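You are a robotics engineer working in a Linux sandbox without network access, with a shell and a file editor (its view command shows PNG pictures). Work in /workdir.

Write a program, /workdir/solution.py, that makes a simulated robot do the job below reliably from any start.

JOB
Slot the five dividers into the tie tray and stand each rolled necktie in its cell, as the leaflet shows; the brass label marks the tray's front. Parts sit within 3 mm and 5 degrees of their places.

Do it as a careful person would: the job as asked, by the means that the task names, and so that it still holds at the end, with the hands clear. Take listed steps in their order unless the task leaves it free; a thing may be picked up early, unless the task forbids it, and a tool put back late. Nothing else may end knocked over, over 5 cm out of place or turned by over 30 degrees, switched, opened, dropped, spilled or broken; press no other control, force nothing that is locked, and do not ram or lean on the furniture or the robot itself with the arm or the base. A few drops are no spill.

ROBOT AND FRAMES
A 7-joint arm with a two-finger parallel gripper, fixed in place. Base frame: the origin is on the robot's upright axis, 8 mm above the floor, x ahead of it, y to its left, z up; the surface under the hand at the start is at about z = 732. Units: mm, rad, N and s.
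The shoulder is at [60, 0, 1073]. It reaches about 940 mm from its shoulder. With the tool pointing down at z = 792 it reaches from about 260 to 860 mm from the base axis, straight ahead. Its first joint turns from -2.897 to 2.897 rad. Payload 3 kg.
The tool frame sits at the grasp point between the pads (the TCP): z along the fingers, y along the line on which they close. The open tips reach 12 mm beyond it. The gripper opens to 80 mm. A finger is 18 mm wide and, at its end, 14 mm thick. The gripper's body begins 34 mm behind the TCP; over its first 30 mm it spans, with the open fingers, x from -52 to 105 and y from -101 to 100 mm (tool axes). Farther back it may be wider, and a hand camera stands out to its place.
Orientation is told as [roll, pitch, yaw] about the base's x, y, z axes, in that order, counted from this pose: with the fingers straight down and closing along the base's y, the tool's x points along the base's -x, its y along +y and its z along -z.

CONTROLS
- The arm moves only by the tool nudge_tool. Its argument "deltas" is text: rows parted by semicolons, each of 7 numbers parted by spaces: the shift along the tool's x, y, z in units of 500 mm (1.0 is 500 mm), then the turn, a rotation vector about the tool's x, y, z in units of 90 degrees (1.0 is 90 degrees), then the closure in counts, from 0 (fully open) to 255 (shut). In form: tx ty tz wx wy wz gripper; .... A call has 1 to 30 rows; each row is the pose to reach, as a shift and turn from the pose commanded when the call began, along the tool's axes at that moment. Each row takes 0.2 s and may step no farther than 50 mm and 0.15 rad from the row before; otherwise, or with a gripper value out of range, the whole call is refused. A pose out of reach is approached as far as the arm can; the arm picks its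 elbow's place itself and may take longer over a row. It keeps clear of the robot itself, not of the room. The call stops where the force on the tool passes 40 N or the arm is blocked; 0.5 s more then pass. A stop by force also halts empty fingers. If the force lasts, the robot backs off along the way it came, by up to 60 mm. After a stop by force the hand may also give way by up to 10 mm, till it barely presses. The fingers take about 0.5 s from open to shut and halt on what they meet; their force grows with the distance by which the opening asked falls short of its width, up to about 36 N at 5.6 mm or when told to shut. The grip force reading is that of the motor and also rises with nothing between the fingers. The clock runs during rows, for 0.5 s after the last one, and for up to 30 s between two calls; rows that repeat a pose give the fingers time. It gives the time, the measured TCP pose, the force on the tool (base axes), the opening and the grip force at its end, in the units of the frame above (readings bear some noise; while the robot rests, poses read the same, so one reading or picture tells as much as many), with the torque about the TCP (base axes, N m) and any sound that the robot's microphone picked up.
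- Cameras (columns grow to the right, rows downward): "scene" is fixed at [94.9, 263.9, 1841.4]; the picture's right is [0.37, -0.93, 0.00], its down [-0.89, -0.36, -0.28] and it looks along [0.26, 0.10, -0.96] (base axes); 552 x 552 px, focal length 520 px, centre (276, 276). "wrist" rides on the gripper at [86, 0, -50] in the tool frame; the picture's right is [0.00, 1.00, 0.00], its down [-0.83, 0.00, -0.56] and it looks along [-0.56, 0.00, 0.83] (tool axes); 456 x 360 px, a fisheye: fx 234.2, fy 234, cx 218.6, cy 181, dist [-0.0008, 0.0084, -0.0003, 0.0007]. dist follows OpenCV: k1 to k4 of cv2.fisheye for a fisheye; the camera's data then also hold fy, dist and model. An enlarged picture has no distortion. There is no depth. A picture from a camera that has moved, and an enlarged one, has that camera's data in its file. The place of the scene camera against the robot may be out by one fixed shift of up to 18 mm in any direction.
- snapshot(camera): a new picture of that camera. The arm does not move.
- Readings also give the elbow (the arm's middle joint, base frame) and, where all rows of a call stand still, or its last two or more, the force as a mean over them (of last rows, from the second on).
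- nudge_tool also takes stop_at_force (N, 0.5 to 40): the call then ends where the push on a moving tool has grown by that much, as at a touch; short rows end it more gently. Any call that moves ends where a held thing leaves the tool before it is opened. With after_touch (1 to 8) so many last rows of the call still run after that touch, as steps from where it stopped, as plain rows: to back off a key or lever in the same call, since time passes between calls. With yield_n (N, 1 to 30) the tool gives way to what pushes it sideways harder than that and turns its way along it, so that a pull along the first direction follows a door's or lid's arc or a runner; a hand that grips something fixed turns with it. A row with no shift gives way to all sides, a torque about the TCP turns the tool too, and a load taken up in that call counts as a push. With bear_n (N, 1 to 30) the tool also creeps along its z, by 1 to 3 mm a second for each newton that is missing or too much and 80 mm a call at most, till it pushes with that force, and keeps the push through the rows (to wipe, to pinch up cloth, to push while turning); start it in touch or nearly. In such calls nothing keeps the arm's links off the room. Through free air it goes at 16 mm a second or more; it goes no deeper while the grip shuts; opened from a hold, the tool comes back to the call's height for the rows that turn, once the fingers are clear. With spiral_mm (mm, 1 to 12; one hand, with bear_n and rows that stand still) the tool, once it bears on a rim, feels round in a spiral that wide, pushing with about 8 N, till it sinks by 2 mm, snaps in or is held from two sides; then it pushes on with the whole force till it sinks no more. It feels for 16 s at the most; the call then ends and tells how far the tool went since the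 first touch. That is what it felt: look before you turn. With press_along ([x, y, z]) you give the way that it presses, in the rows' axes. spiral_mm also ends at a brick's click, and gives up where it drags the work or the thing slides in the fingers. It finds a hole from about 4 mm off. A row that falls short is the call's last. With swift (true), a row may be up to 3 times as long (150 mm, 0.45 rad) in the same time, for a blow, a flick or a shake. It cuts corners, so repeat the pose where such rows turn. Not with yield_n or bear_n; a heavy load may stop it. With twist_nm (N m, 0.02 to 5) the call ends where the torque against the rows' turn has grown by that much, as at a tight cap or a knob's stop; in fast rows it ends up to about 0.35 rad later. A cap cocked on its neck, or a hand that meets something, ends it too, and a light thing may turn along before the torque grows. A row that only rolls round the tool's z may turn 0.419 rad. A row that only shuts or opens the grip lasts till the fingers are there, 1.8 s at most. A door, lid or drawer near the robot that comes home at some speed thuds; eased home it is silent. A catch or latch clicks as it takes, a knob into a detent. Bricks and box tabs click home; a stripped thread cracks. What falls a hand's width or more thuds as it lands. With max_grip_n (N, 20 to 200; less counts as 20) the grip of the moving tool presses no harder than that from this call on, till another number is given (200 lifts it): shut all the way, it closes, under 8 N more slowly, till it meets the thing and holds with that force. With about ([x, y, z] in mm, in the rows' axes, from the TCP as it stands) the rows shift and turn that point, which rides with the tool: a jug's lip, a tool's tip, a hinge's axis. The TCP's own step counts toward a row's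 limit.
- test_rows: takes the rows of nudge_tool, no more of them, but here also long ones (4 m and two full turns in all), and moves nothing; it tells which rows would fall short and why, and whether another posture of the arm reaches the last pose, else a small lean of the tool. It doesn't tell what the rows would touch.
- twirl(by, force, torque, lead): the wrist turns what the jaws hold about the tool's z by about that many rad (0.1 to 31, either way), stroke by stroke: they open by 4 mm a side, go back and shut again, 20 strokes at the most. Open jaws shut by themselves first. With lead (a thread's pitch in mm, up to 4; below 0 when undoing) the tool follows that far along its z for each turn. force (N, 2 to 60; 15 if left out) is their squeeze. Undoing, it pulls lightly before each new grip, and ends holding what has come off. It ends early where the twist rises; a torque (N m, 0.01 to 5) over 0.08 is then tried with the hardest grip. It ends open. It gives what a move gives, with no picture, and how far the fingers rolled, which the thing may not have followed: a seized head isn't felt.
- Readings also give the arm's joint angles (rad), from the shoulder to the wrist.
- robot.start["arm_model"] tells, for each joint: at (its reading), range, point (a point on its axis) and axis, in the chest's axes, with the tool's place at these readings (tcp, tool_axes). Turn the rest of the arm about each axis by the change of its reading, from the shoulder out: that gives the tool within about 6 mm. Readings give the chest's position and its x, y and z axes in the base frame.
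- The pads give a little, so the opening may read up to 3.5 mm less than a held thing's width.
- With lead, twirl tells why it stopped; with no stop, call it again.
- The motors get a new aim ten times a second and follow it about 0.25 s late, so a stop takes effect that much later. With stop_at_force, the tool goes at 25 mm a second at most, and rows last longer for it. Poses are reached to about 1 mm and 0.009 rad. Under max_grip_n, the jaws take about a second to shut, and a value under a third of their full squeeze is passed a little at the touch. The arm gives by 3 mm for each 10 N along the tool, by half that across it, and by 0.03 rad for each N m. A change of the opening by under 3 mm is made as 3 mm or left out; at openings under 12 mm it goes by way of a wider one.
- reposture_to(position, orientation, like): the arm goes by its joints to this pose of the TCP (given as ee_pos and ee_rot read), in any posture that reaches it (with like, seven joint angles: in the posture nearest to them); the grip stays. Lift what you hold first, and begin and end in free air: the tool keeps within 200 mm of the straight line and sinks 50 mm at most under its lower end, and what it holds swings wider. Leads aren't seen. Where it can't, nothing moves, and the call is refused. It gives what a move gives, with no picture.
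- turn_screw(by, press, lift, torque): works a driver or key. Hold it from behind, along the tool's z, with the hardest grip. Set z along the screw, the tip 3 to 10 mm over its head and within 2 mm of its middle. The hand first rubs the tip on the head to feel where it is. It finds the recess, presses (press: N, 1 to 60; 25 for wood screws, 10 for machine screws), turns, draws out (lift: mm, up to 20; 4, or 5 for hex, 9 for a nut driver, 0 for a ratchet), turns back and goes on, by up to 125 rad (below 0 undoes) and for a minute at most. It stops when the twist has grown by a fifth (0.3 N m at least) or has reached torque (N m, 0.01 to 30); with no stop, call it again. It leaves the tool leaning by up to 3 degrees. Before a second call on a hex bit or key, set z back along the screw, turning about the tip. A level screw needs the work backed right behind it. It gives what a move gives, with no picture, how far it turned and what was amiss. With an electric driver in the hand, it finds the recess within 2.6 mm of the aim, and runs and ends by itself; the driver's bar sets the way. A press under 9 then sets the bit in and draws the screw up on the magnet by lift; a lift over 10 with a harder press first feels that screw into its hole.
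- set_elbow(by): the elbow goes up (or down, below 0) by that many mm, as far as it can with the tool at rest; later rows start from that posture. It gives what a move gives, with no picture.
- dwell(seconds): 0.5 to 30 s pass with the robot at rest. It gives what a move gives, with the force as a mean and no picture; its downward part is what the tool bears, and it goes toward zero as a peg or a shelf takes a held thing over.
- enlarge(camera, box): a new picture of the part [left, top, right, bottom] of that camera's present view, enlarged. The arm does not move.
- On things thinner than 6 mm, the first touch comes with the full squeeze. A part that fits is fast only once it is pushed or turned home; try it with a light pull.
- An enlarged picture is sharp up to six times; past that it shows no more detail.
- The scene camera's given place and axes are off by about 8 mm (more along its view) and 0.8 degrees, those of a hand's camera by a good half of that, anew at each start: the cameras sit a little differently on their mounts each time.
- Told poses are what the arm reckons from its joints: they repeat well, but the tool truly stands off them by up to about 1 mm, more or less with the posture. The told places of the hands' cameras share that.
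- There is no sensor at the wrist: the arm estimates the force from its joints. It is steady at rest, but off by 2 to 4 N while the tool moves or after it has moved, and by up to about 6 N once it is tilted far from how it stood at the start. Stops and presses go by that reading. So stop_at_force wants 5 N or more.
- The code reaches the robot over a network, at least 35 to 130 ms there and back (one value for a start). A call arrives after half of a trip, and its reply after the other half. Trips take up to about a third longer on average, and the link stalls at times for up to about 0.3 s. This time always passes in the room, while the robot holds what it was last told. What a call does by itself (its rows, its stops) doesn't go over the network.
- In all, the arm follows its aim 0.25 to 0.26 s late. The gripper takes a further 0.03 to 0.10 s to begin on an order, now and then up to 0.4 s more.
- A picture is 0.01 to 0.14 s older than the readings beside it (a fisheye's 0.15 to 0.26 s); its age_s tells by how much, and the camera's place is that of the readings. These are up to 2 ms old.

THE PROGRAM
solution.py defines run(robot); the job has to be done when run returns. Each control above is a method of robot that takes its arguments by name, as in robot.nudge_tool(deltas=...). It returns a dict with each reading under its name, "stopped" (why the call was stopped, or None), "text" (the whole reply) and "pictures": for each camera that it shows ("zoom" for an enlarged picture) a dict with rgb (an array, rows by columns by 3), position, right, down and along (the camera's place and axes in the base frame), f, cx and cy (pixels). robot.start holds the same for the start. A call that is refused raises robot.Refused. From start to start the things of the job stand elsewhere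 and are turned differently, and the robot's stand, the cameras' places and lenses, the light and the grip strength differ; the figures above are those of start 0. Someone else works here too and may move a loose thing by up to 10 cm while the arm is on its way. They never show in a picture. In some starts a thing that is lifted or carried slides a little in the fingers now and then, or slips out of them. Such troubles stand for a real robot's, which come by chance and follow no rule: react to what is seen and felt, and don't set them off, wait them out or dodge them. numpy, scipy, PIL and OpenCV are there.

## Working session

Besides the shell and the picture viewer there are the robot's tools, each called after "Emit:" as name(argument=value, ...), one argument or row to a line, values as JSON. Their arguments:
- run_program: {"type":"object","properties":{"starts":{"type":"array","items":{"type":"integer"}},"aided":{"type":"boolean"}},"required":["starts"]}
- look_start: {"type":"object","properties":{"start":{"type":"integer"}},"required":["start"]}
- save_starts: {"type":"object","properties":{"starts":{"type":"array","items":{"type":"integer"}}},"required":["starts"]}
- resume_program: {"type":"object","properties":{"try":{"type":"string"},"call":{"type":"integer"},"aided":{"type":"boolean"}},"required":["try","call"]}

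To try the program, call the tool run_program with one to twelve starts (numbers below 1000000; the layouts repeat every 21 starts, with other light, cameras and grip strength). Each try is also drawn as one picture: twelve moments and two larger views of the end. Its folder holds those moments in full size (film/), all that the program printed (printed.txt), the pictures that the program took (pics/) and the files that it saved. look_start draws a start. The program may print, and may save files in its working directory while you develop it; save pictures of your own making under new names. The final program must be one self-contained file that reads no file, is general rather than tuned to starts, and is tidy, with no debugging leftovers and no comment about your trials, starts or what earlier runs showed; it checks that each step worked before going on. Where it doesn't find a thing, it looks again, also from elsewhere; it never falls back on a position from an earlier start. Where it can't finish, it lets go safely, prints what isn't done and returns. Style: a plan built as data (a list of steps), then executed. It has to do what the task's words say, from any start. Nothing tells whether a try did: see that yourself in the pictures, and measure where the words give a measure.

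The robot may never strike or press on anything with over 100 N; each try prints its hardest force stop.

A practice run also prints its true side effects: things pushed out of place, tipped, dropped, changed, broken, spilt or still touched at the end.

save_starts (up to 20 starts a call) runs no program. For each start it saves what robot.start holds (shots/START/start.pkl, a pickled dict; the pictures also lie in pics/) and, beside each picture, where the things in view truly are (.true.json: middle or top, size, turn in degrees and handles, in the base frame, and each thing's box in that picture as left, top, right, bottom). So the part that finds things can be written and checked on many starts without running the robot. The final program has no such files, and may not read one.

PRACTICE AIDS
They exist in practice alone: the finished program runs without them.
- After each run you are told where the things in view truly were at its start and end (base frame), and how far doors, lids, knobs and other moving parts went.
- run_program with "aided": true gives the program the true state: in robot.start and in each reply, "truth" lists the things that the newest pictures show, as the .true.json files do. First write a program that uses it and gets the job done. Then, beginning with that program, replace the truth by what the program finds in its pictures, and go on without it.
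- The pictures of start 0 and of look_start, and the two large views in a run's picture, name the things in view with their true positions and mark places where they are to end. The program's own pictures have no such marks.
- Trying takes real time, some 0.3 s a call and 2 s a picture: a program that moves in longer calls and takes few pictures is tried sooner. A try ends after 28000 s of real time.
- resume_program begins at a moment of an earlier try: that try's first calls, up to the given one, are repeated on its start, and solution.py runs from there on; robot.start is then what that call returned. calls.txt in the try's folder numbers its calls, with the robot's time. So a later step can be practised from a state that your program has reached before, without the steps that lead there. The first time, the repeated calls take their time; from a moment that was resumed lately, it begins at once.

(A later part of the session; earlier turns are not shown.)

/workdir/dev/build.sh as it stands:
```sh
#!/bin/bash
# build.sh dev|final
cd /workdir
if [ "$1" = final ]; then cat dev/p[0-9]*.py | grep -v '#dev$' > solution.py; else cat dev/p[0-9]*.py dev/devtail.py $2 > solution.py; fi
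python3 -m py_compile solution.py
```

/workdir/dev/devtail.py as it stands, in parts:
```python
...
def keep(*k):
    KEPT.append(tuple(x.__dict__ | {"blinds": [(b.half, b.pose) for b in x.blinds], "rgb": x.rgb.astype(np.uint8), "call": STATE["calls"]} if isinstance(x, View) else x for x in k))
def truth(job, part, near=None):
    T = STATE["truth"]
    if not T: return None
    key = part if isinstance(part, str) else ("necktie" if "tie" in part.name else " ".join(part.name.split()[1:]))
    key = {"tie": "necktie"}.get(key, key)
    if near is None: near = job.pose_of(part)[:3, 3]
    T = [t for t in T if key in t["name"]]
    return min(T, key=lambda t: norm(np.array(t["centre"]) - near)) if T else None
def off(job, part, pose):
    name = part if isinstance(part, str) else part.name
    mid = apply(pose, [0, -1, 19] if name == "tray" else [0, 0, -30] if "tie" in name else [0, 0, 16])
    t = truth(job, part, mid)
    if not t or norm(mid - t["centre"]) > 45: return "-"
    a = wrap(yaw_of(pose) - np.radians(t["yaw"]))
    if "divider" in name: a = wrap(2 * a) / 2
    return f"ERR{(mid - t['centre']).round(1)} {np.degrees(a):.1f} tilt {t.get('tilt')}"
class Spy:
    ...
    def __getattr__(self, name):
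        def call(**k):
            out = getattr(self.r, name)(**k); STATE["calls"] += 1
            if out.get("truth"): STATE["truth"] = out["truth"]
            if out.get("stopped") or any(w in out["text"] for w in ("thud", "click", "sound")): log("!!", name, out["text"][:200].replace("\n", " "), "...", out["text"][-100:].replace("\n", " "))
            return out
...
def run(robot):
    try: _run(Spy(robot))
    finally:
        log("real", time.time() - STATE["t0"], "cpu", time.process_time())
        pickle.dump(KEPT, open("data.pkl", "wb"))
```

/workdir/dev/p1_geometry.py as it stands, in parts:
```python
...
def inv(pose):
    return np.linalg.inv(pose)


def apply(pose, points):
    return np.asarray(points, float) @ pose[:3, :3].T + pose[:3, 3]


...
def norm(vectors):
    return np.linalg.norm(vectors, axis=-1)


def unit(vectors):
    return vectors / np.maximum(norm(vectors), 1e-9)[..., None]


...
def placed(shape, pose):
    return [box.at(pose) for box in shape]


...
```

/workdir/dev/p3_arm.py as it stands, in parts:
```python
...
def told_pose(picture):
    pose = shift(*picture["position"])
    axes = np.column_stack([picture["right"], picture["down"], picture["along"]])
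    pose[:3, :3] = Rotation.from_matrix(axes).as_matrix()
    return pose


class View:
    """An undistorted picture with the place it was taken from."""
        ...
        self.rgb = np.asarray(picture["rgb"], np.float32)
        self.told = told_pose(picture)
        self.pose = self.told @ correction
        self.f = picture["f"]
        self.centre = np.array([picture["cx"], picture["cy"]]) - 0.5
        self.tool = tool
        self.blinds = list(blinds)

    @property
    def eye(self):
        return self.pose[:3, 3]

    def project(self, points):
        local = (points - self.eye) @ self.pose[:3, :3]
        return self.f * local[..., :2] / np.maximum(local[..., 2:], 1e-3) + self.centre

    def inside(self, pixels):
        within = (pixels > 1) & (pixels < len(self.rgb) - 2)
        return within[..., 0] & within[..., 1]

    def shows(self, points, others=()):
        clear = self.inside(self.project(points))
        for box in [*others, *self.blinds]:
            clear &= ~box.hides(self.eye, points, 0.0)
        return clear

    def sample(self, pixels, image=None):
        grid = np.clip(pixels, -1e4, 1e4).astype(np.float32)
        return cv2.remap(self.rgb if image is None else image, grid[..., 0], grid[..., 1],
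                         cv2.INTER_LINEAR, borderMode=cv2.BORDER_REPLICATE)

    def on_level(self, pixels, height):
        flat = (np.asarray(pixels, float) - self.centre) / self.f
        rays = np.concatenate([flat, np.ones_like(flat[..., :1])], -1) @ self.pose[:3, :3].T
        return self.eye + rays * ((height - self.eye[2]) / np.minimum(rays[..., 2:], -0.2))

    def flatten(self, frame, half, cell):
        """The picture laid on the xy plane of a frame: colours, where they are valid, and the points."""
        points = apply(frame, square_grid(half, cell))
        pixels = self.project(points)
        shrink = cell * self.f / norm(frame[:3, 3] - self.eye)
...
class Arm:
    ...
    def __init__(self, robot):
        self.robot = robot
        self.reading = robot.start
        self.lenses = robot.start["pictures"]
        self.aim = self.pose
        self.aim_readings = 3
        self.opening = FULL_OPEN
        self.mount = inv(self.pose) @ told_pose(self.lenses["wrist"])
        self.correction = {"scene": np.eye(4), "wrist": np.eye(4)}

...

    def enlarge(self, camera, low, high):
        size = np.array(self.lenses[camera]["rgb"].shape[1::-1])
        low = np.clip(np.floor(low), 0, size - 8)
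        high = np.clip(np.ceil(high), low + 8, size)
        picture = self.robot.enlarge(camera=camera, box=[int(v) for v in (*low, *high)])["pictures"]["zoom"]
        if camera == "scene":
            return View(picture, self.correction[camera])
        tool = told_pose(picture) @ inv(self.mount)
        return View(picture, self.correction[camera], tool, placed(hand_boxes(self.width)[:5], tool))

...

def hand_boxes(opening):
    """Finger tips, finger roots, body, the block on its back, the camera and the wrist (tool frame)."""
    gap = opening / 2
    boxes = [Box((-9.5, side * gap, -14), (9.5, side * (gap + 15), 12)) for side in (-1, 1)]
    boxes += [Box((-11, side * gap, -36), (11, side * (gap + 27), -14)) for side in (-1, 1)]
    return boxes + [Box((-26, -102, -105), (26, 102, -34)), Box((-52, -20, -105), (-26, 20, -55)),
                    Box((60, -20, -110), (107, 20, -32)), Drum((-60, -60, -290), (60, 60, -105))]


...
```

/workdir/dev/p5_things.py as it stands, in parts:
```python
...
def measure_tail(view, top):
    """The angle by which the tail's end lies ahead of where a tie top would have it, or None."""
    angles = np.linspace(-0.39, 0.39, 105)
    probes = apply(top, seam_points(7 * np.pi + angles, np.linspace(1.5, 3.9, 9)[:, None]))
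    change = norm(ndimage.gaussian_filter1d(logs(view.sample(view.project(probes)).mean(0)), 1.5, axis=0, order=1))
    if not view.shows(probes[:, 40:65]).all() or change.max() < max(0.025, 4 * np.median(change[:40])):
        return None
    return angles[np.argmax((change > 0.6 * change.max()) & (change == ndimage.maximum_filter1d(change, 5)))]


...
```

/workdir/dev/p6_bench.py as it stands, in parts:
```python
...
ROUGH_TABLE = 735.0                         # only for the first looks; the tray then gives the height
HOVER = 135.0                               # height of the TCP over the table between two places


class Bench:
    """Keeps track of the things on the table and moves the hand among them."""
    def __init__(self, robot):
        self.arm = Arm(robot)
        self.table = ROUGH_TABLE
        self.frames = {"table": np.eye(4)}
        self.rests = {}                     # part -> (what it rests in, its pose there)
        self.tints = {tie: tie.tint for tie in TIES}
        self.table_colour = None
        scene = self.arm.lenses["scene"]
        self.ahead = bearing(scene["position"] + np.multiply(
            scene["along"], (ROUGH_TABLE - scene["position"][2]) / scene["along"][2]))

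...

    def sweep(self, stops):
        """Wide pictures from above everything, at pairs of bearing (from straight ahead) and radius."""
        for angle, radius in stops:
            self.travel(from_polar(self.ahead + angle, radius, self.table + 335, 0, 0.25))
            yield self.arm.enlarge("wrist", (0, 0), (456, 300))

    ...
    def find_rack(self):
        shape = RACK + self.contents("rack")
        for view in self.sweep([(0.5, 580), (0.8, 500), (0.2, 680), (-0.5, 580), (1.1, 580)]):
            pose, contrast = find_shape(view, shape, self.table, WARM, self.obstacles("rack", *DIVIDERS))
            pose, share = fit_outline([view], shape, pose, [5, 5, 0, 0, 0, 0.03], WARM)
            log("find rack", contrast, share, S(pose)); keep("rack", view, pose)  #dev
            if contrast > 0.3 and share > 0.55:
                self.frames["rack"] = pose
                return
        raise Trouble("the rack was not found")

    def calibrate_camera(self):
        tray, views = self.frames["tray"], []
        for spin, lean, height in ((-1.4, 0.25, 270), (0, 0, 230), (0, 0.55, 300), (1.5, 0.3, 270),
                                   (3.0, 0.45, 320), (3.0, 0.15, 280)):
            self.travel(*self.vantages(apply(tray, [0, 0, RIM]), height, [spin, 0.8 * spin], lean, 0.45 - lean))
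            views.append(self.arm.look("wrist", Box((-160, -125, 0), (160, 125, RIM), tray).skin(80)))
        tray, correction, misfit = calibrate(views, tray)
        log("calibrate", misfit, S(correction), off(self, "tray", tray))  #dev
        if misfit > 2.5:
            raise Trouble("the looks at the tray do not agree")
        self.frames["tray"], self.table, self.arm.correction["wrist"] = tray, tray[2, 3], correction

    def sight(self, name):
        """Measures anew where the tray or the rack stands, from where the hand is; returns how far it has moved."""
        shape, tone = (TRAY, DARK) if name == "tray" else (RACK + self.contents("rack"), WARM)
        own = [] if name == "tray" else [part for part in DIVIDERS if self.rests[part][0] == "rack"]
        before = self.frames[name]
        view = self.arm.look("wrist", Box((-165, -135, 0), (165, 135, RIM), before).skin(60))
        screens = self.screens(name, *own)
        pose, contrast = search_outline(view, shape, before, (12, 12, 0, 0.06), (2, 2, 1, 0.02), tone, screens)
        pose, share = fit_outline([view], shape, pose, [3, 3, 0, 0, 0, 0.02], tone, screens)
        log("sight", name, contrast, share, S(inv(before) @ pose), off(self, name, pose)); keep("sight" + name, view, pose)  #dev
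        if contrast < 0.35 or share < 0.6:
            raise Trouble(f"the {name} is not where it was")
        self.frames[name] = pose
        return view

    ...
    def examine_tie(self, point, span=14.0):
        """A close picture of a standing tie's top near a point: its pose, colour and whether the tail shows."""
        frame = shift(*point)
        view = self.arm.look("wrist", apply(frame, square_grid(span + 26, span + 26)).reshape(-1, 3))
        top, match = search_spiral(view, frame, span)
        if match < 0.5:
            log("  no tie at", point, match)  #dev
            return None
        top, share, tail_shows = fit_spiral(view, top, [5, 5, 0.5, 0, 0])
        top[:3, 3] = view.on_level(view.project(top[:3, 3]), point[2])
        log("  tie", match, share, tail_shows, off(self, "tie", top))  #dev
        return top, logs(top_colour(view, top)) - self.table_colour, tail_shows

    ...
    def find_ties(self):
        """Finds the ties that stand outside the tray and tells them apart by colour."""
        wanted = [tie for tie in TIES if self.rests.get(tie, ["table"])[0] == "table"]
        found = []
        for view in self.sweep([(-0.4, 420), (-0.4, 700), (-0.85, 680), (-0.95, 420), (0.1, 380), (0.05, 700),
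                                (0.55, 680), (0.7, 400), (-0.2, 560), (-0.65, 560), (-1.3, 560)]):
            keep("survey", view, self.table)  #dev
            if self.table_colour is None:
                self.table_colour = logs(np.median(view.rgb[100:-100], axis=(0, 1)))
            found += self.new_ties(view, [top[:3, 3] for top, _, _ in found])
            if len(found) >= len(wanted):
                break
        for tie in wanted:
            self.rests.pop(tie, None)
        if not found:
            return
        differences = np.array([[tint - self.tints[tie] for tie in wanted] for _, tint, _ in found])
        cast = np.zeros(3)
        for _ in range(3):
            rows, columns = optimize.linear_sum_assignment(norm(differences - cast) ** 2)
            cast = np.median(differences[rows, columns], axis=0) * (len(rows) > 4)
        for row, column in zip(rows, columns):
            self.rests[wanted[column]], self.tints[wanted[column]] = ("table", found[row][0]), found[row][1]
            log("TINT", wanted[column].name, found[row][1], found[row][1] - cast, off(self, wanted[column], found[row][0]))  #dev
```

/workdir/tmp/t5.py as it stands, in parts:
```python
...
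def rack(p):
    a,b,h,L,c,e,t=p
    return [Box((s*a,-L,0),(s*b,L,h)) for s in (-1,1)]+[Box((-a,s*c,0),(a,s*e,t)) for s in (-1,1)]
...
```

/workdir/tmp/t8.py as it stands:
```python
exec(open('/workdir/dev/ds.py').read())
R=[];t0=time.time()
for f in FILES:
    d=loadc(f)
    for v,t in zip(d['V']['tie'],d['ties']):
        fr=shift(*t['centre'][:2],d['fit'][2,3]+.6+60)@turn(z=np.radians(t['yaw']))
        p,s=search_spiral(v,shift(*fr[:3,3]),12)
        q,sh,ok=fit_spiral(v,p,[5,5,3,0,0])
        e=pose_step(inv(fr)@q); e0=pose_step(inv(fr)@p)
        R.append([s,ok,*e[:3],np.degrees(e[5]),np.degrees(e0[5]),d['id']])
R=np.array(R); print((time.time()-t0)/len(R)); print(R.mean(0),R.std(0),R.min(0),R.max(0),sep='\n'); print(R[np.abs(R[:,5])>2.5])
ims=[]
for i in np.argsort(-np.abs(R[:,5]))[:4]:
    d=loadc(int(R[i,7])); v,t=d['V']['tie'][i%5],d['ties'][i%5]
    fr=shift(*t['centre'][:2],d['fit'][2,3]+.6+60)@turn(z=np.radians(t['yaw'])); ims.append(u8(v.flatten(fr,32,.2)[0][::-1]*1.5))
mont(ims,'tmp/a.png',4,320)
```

View /workdir/tmp/a.png

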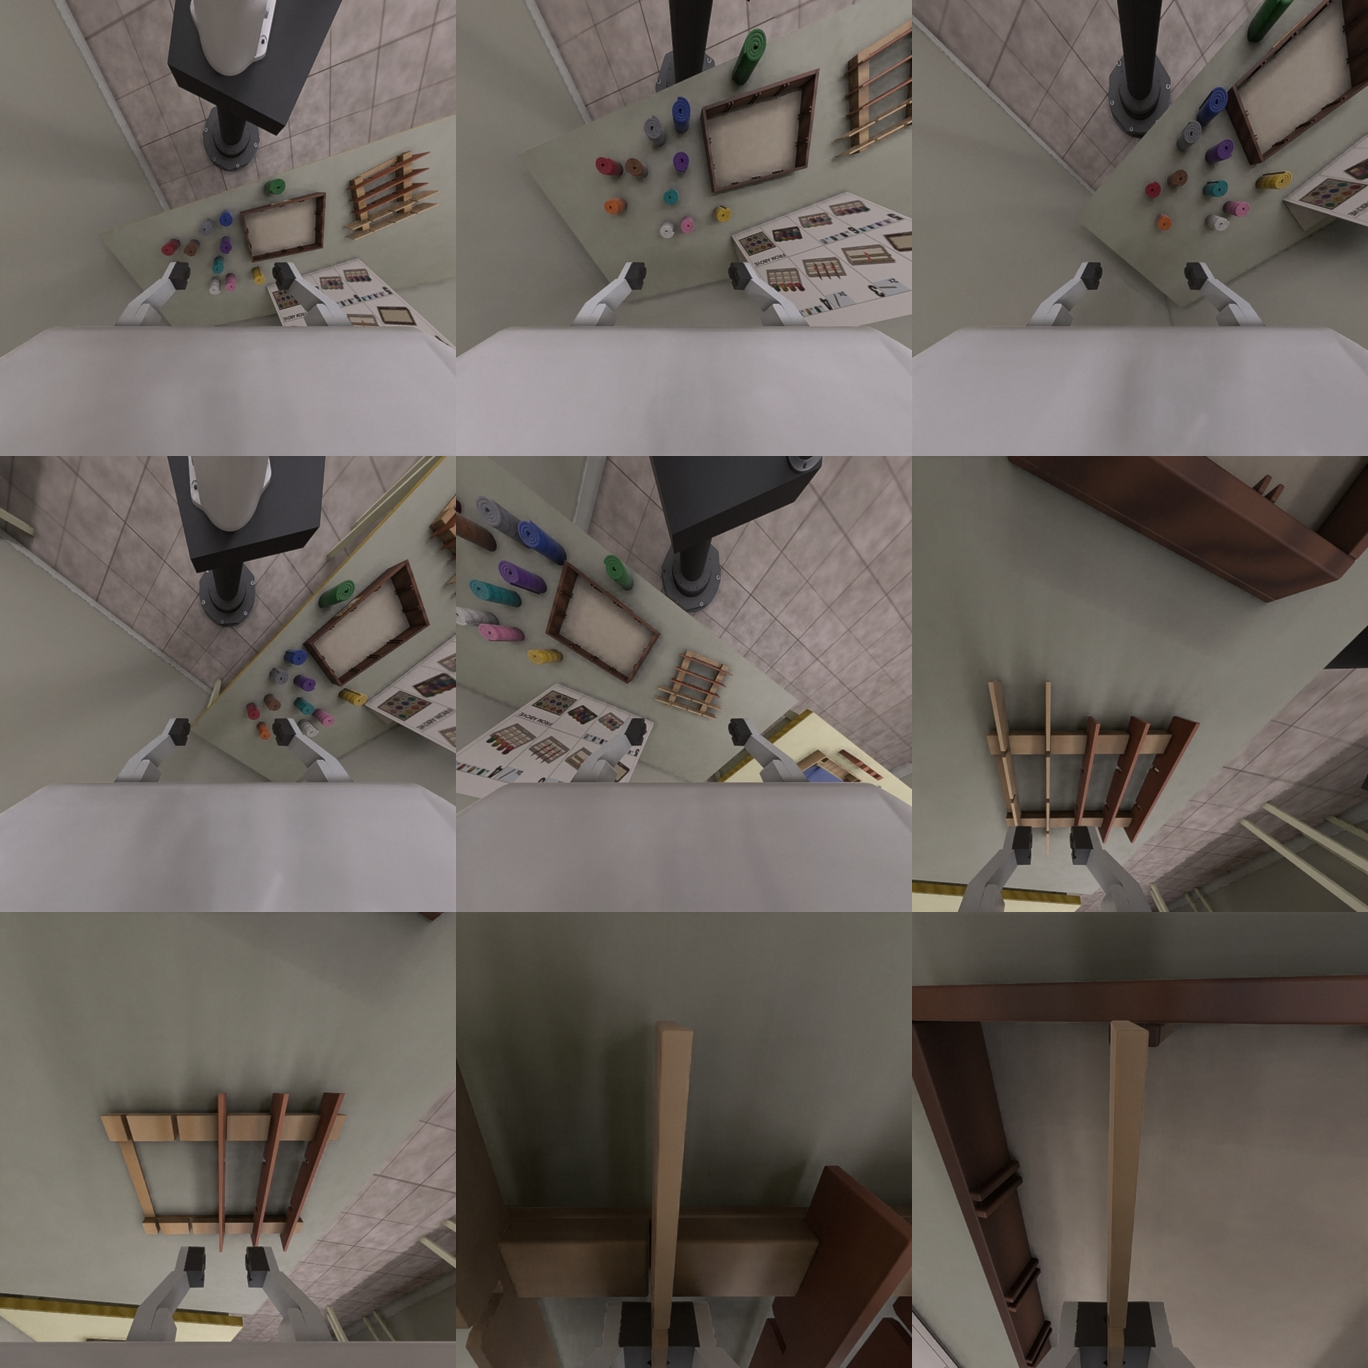

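```bash
cd /workdir && python3 - <<'E'
s=open('dev/p3_arm.py').read()
a=s.index('    def enlarge'); b=s.index('def hand_boxes')
s=s[:a]+'''    @property
    def camera(self):
        """The wrist camera's true seat in the tool frame."""
        return self.mount @ self.correction

    def window(self, low, high):
        """An enlarged wrist picture between two corners, given as tangents of the angle off the camera's axis."""
        low, high = np.clip([low, high], (-1.3, -1.1), (1.3, 0.75))
        corners = np.array([[(x, y) for x in (low[0], high[0])] for y in (low[1], high[1])])
        pixels = unit(corners) * np.arctan(norm(corners))[..., None] * self.lens["f"] + [self.lens["cx"], self.lens["cy"]]
        size = np.array(self.lens["rgb"].shape[1::-1])
        first = np.clip(np.floor([pixels[:, 0, 0].max(), pixels[0, :, 1].max()]), 0, size - 12)
        last = np.clip(np.ceil([pixels[:, 1, 0].min(), pixels[1, :, 1].min()]), first + 12, size)
        picture = self.robot.enlarge(camera="wrist", box=[int(v) for v in (*first, *last)])["pictures"]["zoom"]
        tool = told_pose(picture) @ inv(self.mount)
        return View(picture, self.correction, tool, placed(hand_boxes(self.width)[:5], tool))

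    def look(self, points):
        """An enlarged wrist picture that covers the points, as far as they are in view."""
        local = apply(inv(self.pose @ self.camera), points).reshape(-1, 3)
        flat = local[:, :2] / np.maximum(local[:, 2:], 1)
        return self.window(flat.min(0), flat.max(0))


'''+s[b:]
s=s.replace('self.lenses = robot.start["pictures"]','self.lens = robot.start["pictures"]["wrist"]').replace('told_pose(self.lenses["wrist"])','told_pose(self.lens)').replace('{"scene": np.eye(4), "wrist": np.eye(4)}','np.eye(4)')
open('dev/p3_arm.py','w').write(s)
for f in ('dev/p6_bench.py','dev/p7_job.py'):
    s=open(f).read()
    s=s.replace('look("wrist", ','look(').replace('self.arm.lenses["scene"]','robot.start["pictures"]["scene"]').replace('self.arm.correction["wrist"]','self.arm.correction').replace("span + 26)).reshape(-1, 3))","span + 26)))")
    s=s.replace('def sweep(self, stops):','def sweep(self, stops, windows=WIDE):').replace('''            yield self.arm.enlarge("wrist", (0, 0), (456, 300))''','''            for window in windows:
                yield self.arm.window(*window)''')
    s=s.replace('''between two places
''','''between two places
WIDE = [((-0.85, -0.95), (0.85, 0.75))]
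HALVES = [((-1.0, -0.75), (0.12, 0.37)), ((-0.12, -0.75), (1.0, 0.37))]
''').replace("(-1.3, 560)]):","(-1.3, 560)], HALVES):")
    s=s.replace("contrast > 0.3 and share > 0.55","contrast > 0.22 and share > 0.55").replace("contrast < 0.35 or share < 0.6","contrast < 0.35 or share < 0.45")
    open(f,'w').write(s)
s=open('dev/devtail.py').read()
s=s.replace('''            out = getattr(self.r, name)(**k); STATE["calls"] += 1''','''            t = time.time(); out = getattr(self.r, name)(**k); STATE["calls"] += 1; STATE.setdefault("T", {}).setdefault(name, []).append(time.time() - t)''').replace('time.process_time())','time.process_time(), {k: (len(v), round(sum(v))) for k, v in STATE["T"].items()})')
open('dev/devtail.py','w').write(s)
E
dev/build.sh dev
```

```text
(no output)
```

Emit:
run_program(
  starts=[0],
  aided=true,
)

```text
start 0: the program ran to its end; ended at 329 s after 239 calls; force stops 0; side effects: tt green is still touched; picture: runs/016_start0/film.png
truly, at the start (base frame, mm): tie tray middle [449.0, 371.0, 751.0], turned -54.0 degrees; long divider middle [248.0, 684.0, 754.0], turned -39.0 degrees; long divider middle [278.0, 722.0, 754.0], turned -39.0 degrees; short divider middle [158.0, 571.0, 754.0], turned -39.0 degrees; short divider middle [188.0, 609.0, 754.0], turned -39.0 degrees; short divider middle [218.0, 647.0, 754.0], turned -39.0 degrees; rolled necktie middle [671.0, -14.0, 762.0], turned -22.0 degrees; rolled necktie middle [784.0, 22.0, 762.0], turned 18.0 degrees; rolled necktie middle [676.0, 375.0, 762.0], turned 8.0 degrees; rolled necktie middle [327.0, 261.0, 762.0], turned 137.0 degrees; rolled necktie middle [685.0, 191.0, 762.0], turned 21.0 degrees; rolled necktie middle [481.0, 149.0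, 762.0], turned 39.0 degrees; rolled necktie middle [581.0, 189.0, 762.0], turned -131.0 degrees; rolled necktie middle [754.0, 277.0, 762.0], turned -137.0 degrees; rolled necktie middle [800.0, 216.0, 762.0], turned -70.0 degrees; rolled necktie middle [539.0, 93.0, 762.0], turned 18.0 degrees
truly, at the end (base frame, mm): tie tray middle [445.0, 368.0, 751.0], turned -55.0 degrees; long divider middle [474.0, 388.0, 754.0], turned -55.0 degrees; long divider middle [418.0, 348.0, 754.0], turned -55.0 degrees; short divider middle [485.0, 313.0, 754.0], turned -145.0 degrees; short divider middle [446.0, 368.0, 754.0], turned -145.0 degrees; short divider middle [407.0, 424.0, 754.0], turned -145.0 degrees; rolled necktie middle [443.0, 491.0, 768.0], turned -53.0 degrees; rolled necktie middle [482.0, 435.0, 768.0], turned -54.0 degrees; rolled necktie middle [522.0, 380.0, 768.0], turned -54.0 degrees; rolled necktie middle [560.0, 325.0, 841.0], turned -64.0 degrees; rolled necktie middle [685.0, 191.0, 762.0], turned 21.0 degrees; rolled necktie middle [481.0, 149.0, 762.0], turned 39.0 degrees; rolled necktie middle [581.0, 189.0, 762.0], turned -131.0 degrees; rolled necktie middle [754.0, 277.0, 762.0], turned -137.0 degrees; rolled necktie middle [800.0, 216.0, 762.0], turned -70.0 degrees; rolled necktie middle [539.0, 93.0, 762.0], turned 18.0 degrees
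not done: stand the green tie in its cell: the tray is not where it was
```

```bash
cd /workdir && cat runs/016_start0/log.txt | sed 's/  */ /g' | grep -v "no tie" | cut -c1-190; grep -c "no tie" runs/016_start0/log.txt
```

```text
[0] == look over the table
[3] find tray 0.89 [447.9 374.4 729.8 -0. 0. -54.6]
[6] find leaflet 0.5 [-76. 36. 0. 0. 0. -0.]
[24] calibrate 0.76 [-3.5 -1.1 -1.2 -0.2 0.2 -0.2] ERR[-0.4 1.3 -0.5] -0.4 tilt 0
[27] find leaflet 0.5 [-78. 34. 0. 0. 0. 1.7]
[30] find rack 0.52 0.81 [216.8 647.9 731.5 -0. 0. -38.4]
[34] tie 0.84 1.0 True ERR[-1. 1.3 -0.5] 1.3 tilt 0
[35] tie 0.82 1.0 True ERR[-1.3 1.7 -0.5] 1.3 tilt 0
[36] tie 0.83 0.99 True ERR[-1.2 1.3 -0.5] -1.0 tilt 0
[37] tie 0.77 1.0 True ERR[-1.3 1.3 -0.5] 0.2 tilt 0
[38] tie 0.7 1.0 True -
[40] tie 0.84 1.0 True ERR[-1.3 0.6 -0.5] 0.6 tilt 0
[44] tie 0.85 1.0 True ERR[-0.6 1.1 -0.5] 1.3 tilt 0
[45] tie 0.84 1.0 True ERR[-0.7 1.4 -0.5] -0.6 tilt 0
[46] tie 0.82 1.0 True ERR[-1.1 1.2 -0.5] -1.1 tilt 0
[47] tie 0.78 1.0 True ERR[-0.9 1.1 -0.5] 2.2 tilt 0
[49] tie 0.85 1.0 True ERR[-1. 0.4 -0.5] -0.7 tilt 0
[51] TINT blue tie [-0.95 -0.68 -0.03] [-0.93 -0.75 -0.19] ERR[-1. 1.3 -0.5] 1.3 tilt 0
[51] TINT grey tie [-0.31 -0.29 -0.18] [-0.29 -0.36 -0.34] ERR[-1.3 1.7 -0.5] 1.3 tilt 0
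[51] TINT purple tie [-0.63 -0.95 -0.28] [-0.61 -1.02 -0.44] ERR[-1.2 1.3 -0.5] -1.0 tilt 0
[51] TINT red tie [-0.14 -0.86 -0.69] [-0.12 -0.93 -0.85] ERR[-1.3 1.3 -0.5] 0.2 tilt 0
[51] TINT brown tie [-0.3 -0.55 -0.69] [-0.28 -0.62 -0.85] -
[51] TINT green tie [-0.8 -0.23 -0.64] [-0.78 -0.3 -0.8 ] ERR[-1.3 0.6 -0.5] 0.6 tilt 0
[51] TINT teal tie [-1.05 -0.19 -0.11] [-1.03 -0.26 -0.27] ERR[-0.6 1.1 -0.5] 1.3 tilt 0
[51] TINT pink tie [ 0.13 -0.29 -0.01] [ 0.15 -0.36 -0.17] ERR[-0.7 1.4 -0.5] -0.6 tilt 0
[51] TINT white tie [0.34 0.35 0.38] [0.36 0.28 0.22] ERR[-1.1 1.2 -0.5] -1.1 tilt 0
[51] TINT orange tie [ 0.17 -0.35 -0.79] [ 0.19 -0.42 -0.95] ERR[-0.9 1.1 -0.5] 2.2 tilt 0
[51] TINT yellow tie [ 0.15 -0. -0.79] [ 0.17 -0.07 -0.96] ERR[-1. 0.4 -0.5] -0.7 tilt 0
[54] sight tray 0.7 0.95 [-0. 0.5 0. 0. 0. -0. ] ERR[-0. 1.6 -0.5] -0.4 tilt 0
[54] label 0.67 152 240
[54] == slot in the back long divider
[57] sight rack 0.64 0.77 [-0.7 -1.1 0. 0. 0. -0.1] -
[57] divider in rack 0.69 ERR[-2.6 1.2 -0.5] 0.4 tilt 0
[61] in hand 1.0 [-0.4 -0.1 -2.3 -0.5 0.2 -0.1] ERR[-1.4 1.2 -0.1] 0.6 tilt 0
[67] sight tray 0.61 0.9 [ 0.1 -0.3 -0. 0. 0. -0. ] ERR[-0.2 1.3 -0.5] -0.4 tilt 0
[69] in hand 0.98 [ 0.7 1.4 -8.8 0.4 -0.8 -0.1] ERR[-1.1 1.6 -0.6] 0.6 tilt 17
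[72] in hand 1.0 [-0.4 -0.3 4.1 0.7 -0.7 -0.2] ERR[-1.1 1.5 -0.6] 0.6 tilt 0
[74] in hand 0.95 [ 1.4 -0.4 4. -0.3 -2.6 -0.2] ERR[-1.1 1.9 -0.2] 0.6 tilt 0
[77] sight tray 0.59 0.83 [ 2. -1.6 0. 0. 0. 0.1] ERR[-0.3 0.8 -0.5] -0.4 tilt 0
[77] == slot in the front long divider
[80] sight rack 0.64 0.57 [ 0.1 -1.3 0. -0. 0. 0.1] -
[80] divider in rack 0.86 ERR[-1.7 1.3 -0.5] 0.5 tilt 0
[84] in hand 1.0 [ 0.4 0. -3.1 -0.4 0.3 -0.1] ERR[-0.8 0.9 -0.3] 0.3 tilt 0
[90] sight tray 0.64 0.9 [-0.1 -0.2 -0. 0. 0. 0. ] ERR[-0.5 0.8 -0.5] -0.4 tilt 0
[92] in hand 1.0 [ 0.2 -0. -2.3 -0.3 0.4 -0. ] ERR[-0.8 1.1 -1. ] 0.5 tilt 17
[95] in hand 0.98 [ 0.3 -0.3 4.8 0.6 -0.8 -0.1] ERR[-0.9 1.4 -1.2] -0.4 tilt 0
[97] in hand 0.92 [ 2.7 -0.4 3.7 -0.4 -3. -0.2] ERR[-0.3 0.8 -0.6] -0.4 tilt 0
[100] sight tray 0.61 0.87 [ 1.1 2. 0. -0. 0. -0.1] ERR[-0.3 1.1 -0.5] -0.4 tilt 0
[100] == put the rack back
[100] == slot in the left short divider
[103] sight rack 0.63 0.72 [-1.5 1.1 0. -0. 0. -0.1] -
[103] divider in rack 0.45 ERR[-0.7 1. -0.5] -0.9 tilt 8
[107] in hand 0.8 [ 1.3 1.5 -10.3 0.2 0.4 0.1] ERR[-1.5 1.3 -0.1] 0.2 tilt 0
[113] sight tray 0.64 0.84 [ 0.4 -0.2 0. -0. 0. 0.1] ERR[-0.1 0.6 -0.5] -0.4 tilt 0
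[115] in hand 0.99 [-0.1 0. -1.9 -0.2 0.3 -0.1] ERR[-0.6 1.5 -0.5] -0.4 tilt 17
[118] in hand 1.0 [ 1.6 1.5 -9.8 0.5 -0.5 -0.2] ERR[-0.3 0.8 -1. ] -0.4 tilt 0
[120] in hand 0.94 [ 1. 0.1 -2.5 -0.6 0.1 -0. ] ERR[-0.3 1. -0.6] 0.6 tilt 0
[123] sight tray 0.61 0.88 [ 1.3 -2.1 -0. -0. 0. 0. ] ERR[-1.1 0.3 -0.5] -0.4 tilt 0
[123] == slot in the middle short divider
[126] sight rack 0.64 0.8 [ 0.1 -0.2 0. 0. 0. -0.9] -
[126] divider in rack 0.96 ERR[-2.3 1. -0.5] -0.5 tilt 0
[130] in hand 0.95 [-0.6 0.1 -3.7 -0.5 0.8 0. ] ERR[-1.4 1. -0.5] 0.4 tilt 0
[136] sight tray 0.62 0.83 [-0.3 0.2 -0. 0. 0. -0. ] ERR[-1.1 0.6 -0.5] -0.4 tilt 0
[138] in hand 0.98 [ 0.7 1.5 -9.5 0.4 -0.2 -0.1] ERR[ 0.7 1.4 -0.8] 0.5 tilt 17
[141] in hand 1.0 [ 0.8 1.5 -9. 0.5 -0.4 -0.1] ERR[ 0.1 1.1 -1.4] -0.3 tilt 0
[143] in hand 0.92 [ 3.7 0.8 -2.8 0.3 -6.2 -0.6] ERR[-0.1 0.9 -0.6] -0.4 tilt 0
[146] sight tray 0.61 0.85 [-2. -2.2 0. 0. -0. -0. ] ERR[-1.1 1. -0.5] -0.4 tilt 0
[146] == slot in the right short divider
[149] sight rack 0.61 0.57 [0.6 0.4 0. 0. 0. 0.2] -
[149] divider in rack 0.72 ERR[ 0.1 1.8 -0.5] 0.6 tilt 7
[153] in hand 0.94 [-0.1 0.1 -3.3 -0.5 0.8 0. ] ERR[-1.3 0.5 -0. ] 0.6 tilt 0
[159] sight tray 0.6 0.79 [-0. -0.1 -0. -0. -0. -0. ] ERR[-1.2 1. -0.5] -0.4 tilt 0
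[161] in hand 0.97 [ 1.6 1.7 -10.9 0.4 -0.2 -0.1] ERR[-0.4 1.1 -1.2] 0.5 tilt 17
[164] in hand 0.97 [ 1.7 1.5 -7.9 0.2 -3.6 -0.3] ERR[-0.3 0.7 -1.4] 0.6 tilt 0
[166] in hand 0.95 [ 2.5 -0. -5.3 -1.3 -1.3 -0.2] ERR[ 0.2 0.8 -0.6] 0.6 tilt 0
[169] sight tray 0.59 0.87 [-1.7 -1.5 0. 0. 0. -0.1] ERR[-0.4 0.5 -0.5] 0.5 tilt 0
[169] == stand the red tie in its cell
[169] room 4.0
[172] tie 0.79 1.0 True ERR[-0.9 1. -0.5] -1.6 tilt 0
[176] tie in hand 49.3 0.54 0.65 True [ 0.4 0.9 -0.4 -0. -0.3 -3. ] ERR[-0.1 1. -0.7] -1.5 tilt 0 ERR[ 0.8 1.6 -1.1] -4.5 tilt 0
[180] sight tray 0.59 0.86 [ 0.1 0.1 0. -0. 0. -0. ] ERR[-0.3 0.4 -0.5] 0.4 tilt 0
[181] tie in hand 49.3 0.51 0.64 True [ 0.3 0.7 -0.4 -0.1 -0.4 -3.4] ERR[-1.4 1.1 -0.8] -1.6 tilt 0 ERR[-0.6 1.2 -1.2] -5.0 tilt 0
[184] tie in hand 49.3 0.53 0.67 True [ 0.2 0.7 -0.3 -0.2 -0.3 -3. ] ERR[-1.7 0.9 -0.4] -1.6 tilt 0 ERR[-1.1 0.9 -0.7] -4.6 tilt 0
[187] sight tray 0.59 0.84 [ 0. -0.1 0. -0. 0. -0. ] ERR[-0.3 0.3 -0.5] 0.4 tilt 0
[188] tie 0.83 1.0 True ERR[-1.3 0.8 -0.5] -1.0 tilt 0
[188] SEAT [-0.4 0.2 -0. 0. -0. 0.6]
[188] == stand the orange tie in its cell
[188] room 4.0
[191] tie 0.81 1.0 True ERR[-0.4 1.3 -0.5] 0.0 tilt 0
[195] tie in hand 50.0 0.46 0.71 True [ 0.2 0.3 -0.4 -0.2 -0.4 -2.1] ERR[ 0.3 1.3 -0.3] 0.0 tilt 0 ERR[ 0.6 1.7 -0.7] -2.1 tilt 0
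[199] sight tray 0.55 0.75 [ 0.2 0.3 -0. 0. -0. 0.1] ERR[ 0. 0.4 -0.5] 0.5 tilt 0
[200] tie in hand 50.0 0.49 0.85 False [-1.3 -0.7 0.4 0.3 -0.5 15. ] ERR[-0.5 1.5 -1.4] -0.3 tilt 0 ERR[-1.5 2.1 -0.9] 14.7 tilt 0
[203] tie in hand 50.0 0.49 0.81 True [-1.3 -0.7 0.4 0.5 -0.6 -3. ] ERR[-0.9 1.5 -0.4] -0.2 tilt 0 ERR[-1.8 2. 0. ] -3.3 tilt 0
[206] sight tray 0.58 0.82 [-0.2 -0.1 -0. 0. 0. -0.1] ERR[-0.2 0.5 -0.5] 0.4 tilt 0
[207] tie 0.8 1.0 True ERR[-1.4 1.4 -0.5] -0.8 tilt 0
[207] SEAT [-0.6 -0.5 -0. 0. -0. -0.3]
[207] == stand the yellow tie in its cell
[207] room 4.0
[210] tie 0.83 0.99 True ERR[-0.8 1. -0.5] -0.7 tilt 0
[214] tie in hand 49.7 0.49 0.66 True [ 0.4 0.4 -0.3 0.3 -0. -2.6] ERR[-1.3 1.1 -0.6] -0.7 tilt 0 ERR[-1. 1.7 -0.9] -3.3 tilt 0
[218] sight tray 0.62 0.91 [ 0.2 0.4 -0. 0. -0. 0. ] ERR[ 0.3 0.5 -0.5] 0.5 tilt 0
[219] tie in hand 49.7 0.52 0.78 False [-1.1 -0.7 0.5 0.1 -1.1 15. ] ERR[-1. 0.9 -1.5] -0.4 tilt 0 ERR[-1.8 1. -1. ] 14.6 tilt 0
[222] tie in hand 49.7 0.52 0.8 True [ 0.4 0.2 -0.2 0.7 -1. -3.9] ERR[-0.5 1.5 -0.7] -0.4 tilt 0 ERR[ 0.5 1. -0.9] -4.3 tilt 0
[225] sight tray 0.65 0.98 [-0.5 -0.4 -0. 0. 0. -0. ] ERR[-0.3 0.7 -0.5] 0.4 tilt 0
[226] tie 0.8 1.0 True ERR[-0.9 1.2 -0.5] -1.3 tilt 0
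[226] SEAT [ 0.1 0.5 0. 0. -0. -0.7]
[226] == stand the green tie in its cell
[226] room 4.0
[229] tie 0.79 0.99 True ERR[-2.2 0.5 -0.5] 9.2 tilt 0
[233] tie in hand 49.3 0.6 0.73 True [-0.3 -0.4 -0.5 0.9 -0.6 -4.7] ERR[-1.2 1. -0.5] 9.2 tilt 0 ERR[-1.3 1. -0.9] 4.5 tilt 0
[238] sight tray 0.34 0.66 [-0.2 0.3 -0. 0. -0. -0.1] ERR[-0.1 1. -0.5] 0.3 tilt 0
[239] real 274.66 cpu 11.69 {'test_rows': (31, 4), 'nudge_tool': (120, 216), 'enlarge': (87, 42), 'dwell': (1, 2)}
2
```

```bash
cd /workdir
sed -i 's/contrast < 0.35 or share < 0.45/contrast < 0.2 or share < 0.4/' dev/p6_bench.py
python3 - <<'E'
s=open('/workdir/dev/p5_things.py').read()
s=s.replace('''    if not view.shows(probes[:, 40:65]).all() or change.max() < max(0.025, 4 * np.median(change[:40])):
        return None
    return angles[np.argmax((change > 0.6 * change.max()) & (change == ndimage.maximum_filter1d(change, 5)))]''','''    edges = ((change > max(0.022, 4 * np.median(change[:40]), 0.3 * change.max()))
             & (change == ndimage.maximum_filter1d(change, 9)))
    return angles[edges.argmax()] if edges.any() and view.shows(probes[:, 40:65]).all() else None''')
open('/workdir/dev/p5_things.py','w').write(s)
s=open('/workdir/dev/p6_bench.py').read()
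s=s.replace('''off(self, "tie", top))  #dev''','''off(self, "tie", top)); keep("tie", view, top, truth(self, "tie", top[:3, 3]))  #dev''')
open('/workdir/dev/p6_bench.py','w').write(s)
E
python3 tmp/t8.py; dev/build.sh dev
```

```text
0.03834882097424201
[  0.83   0.99  -0.1   -0.02  -0.3    0.03   4.07 115.9 ]
[0.02 0.1  0.69 0.61 0.48 1.15 5.34 6.28]
[  0.75   0.    -1.86  -1.44  -1.33  -2.02  -8.   105.  ]
[  0.88   1.     2.44   1.66   1.22   1.99  16.   127.  ]
[]
```

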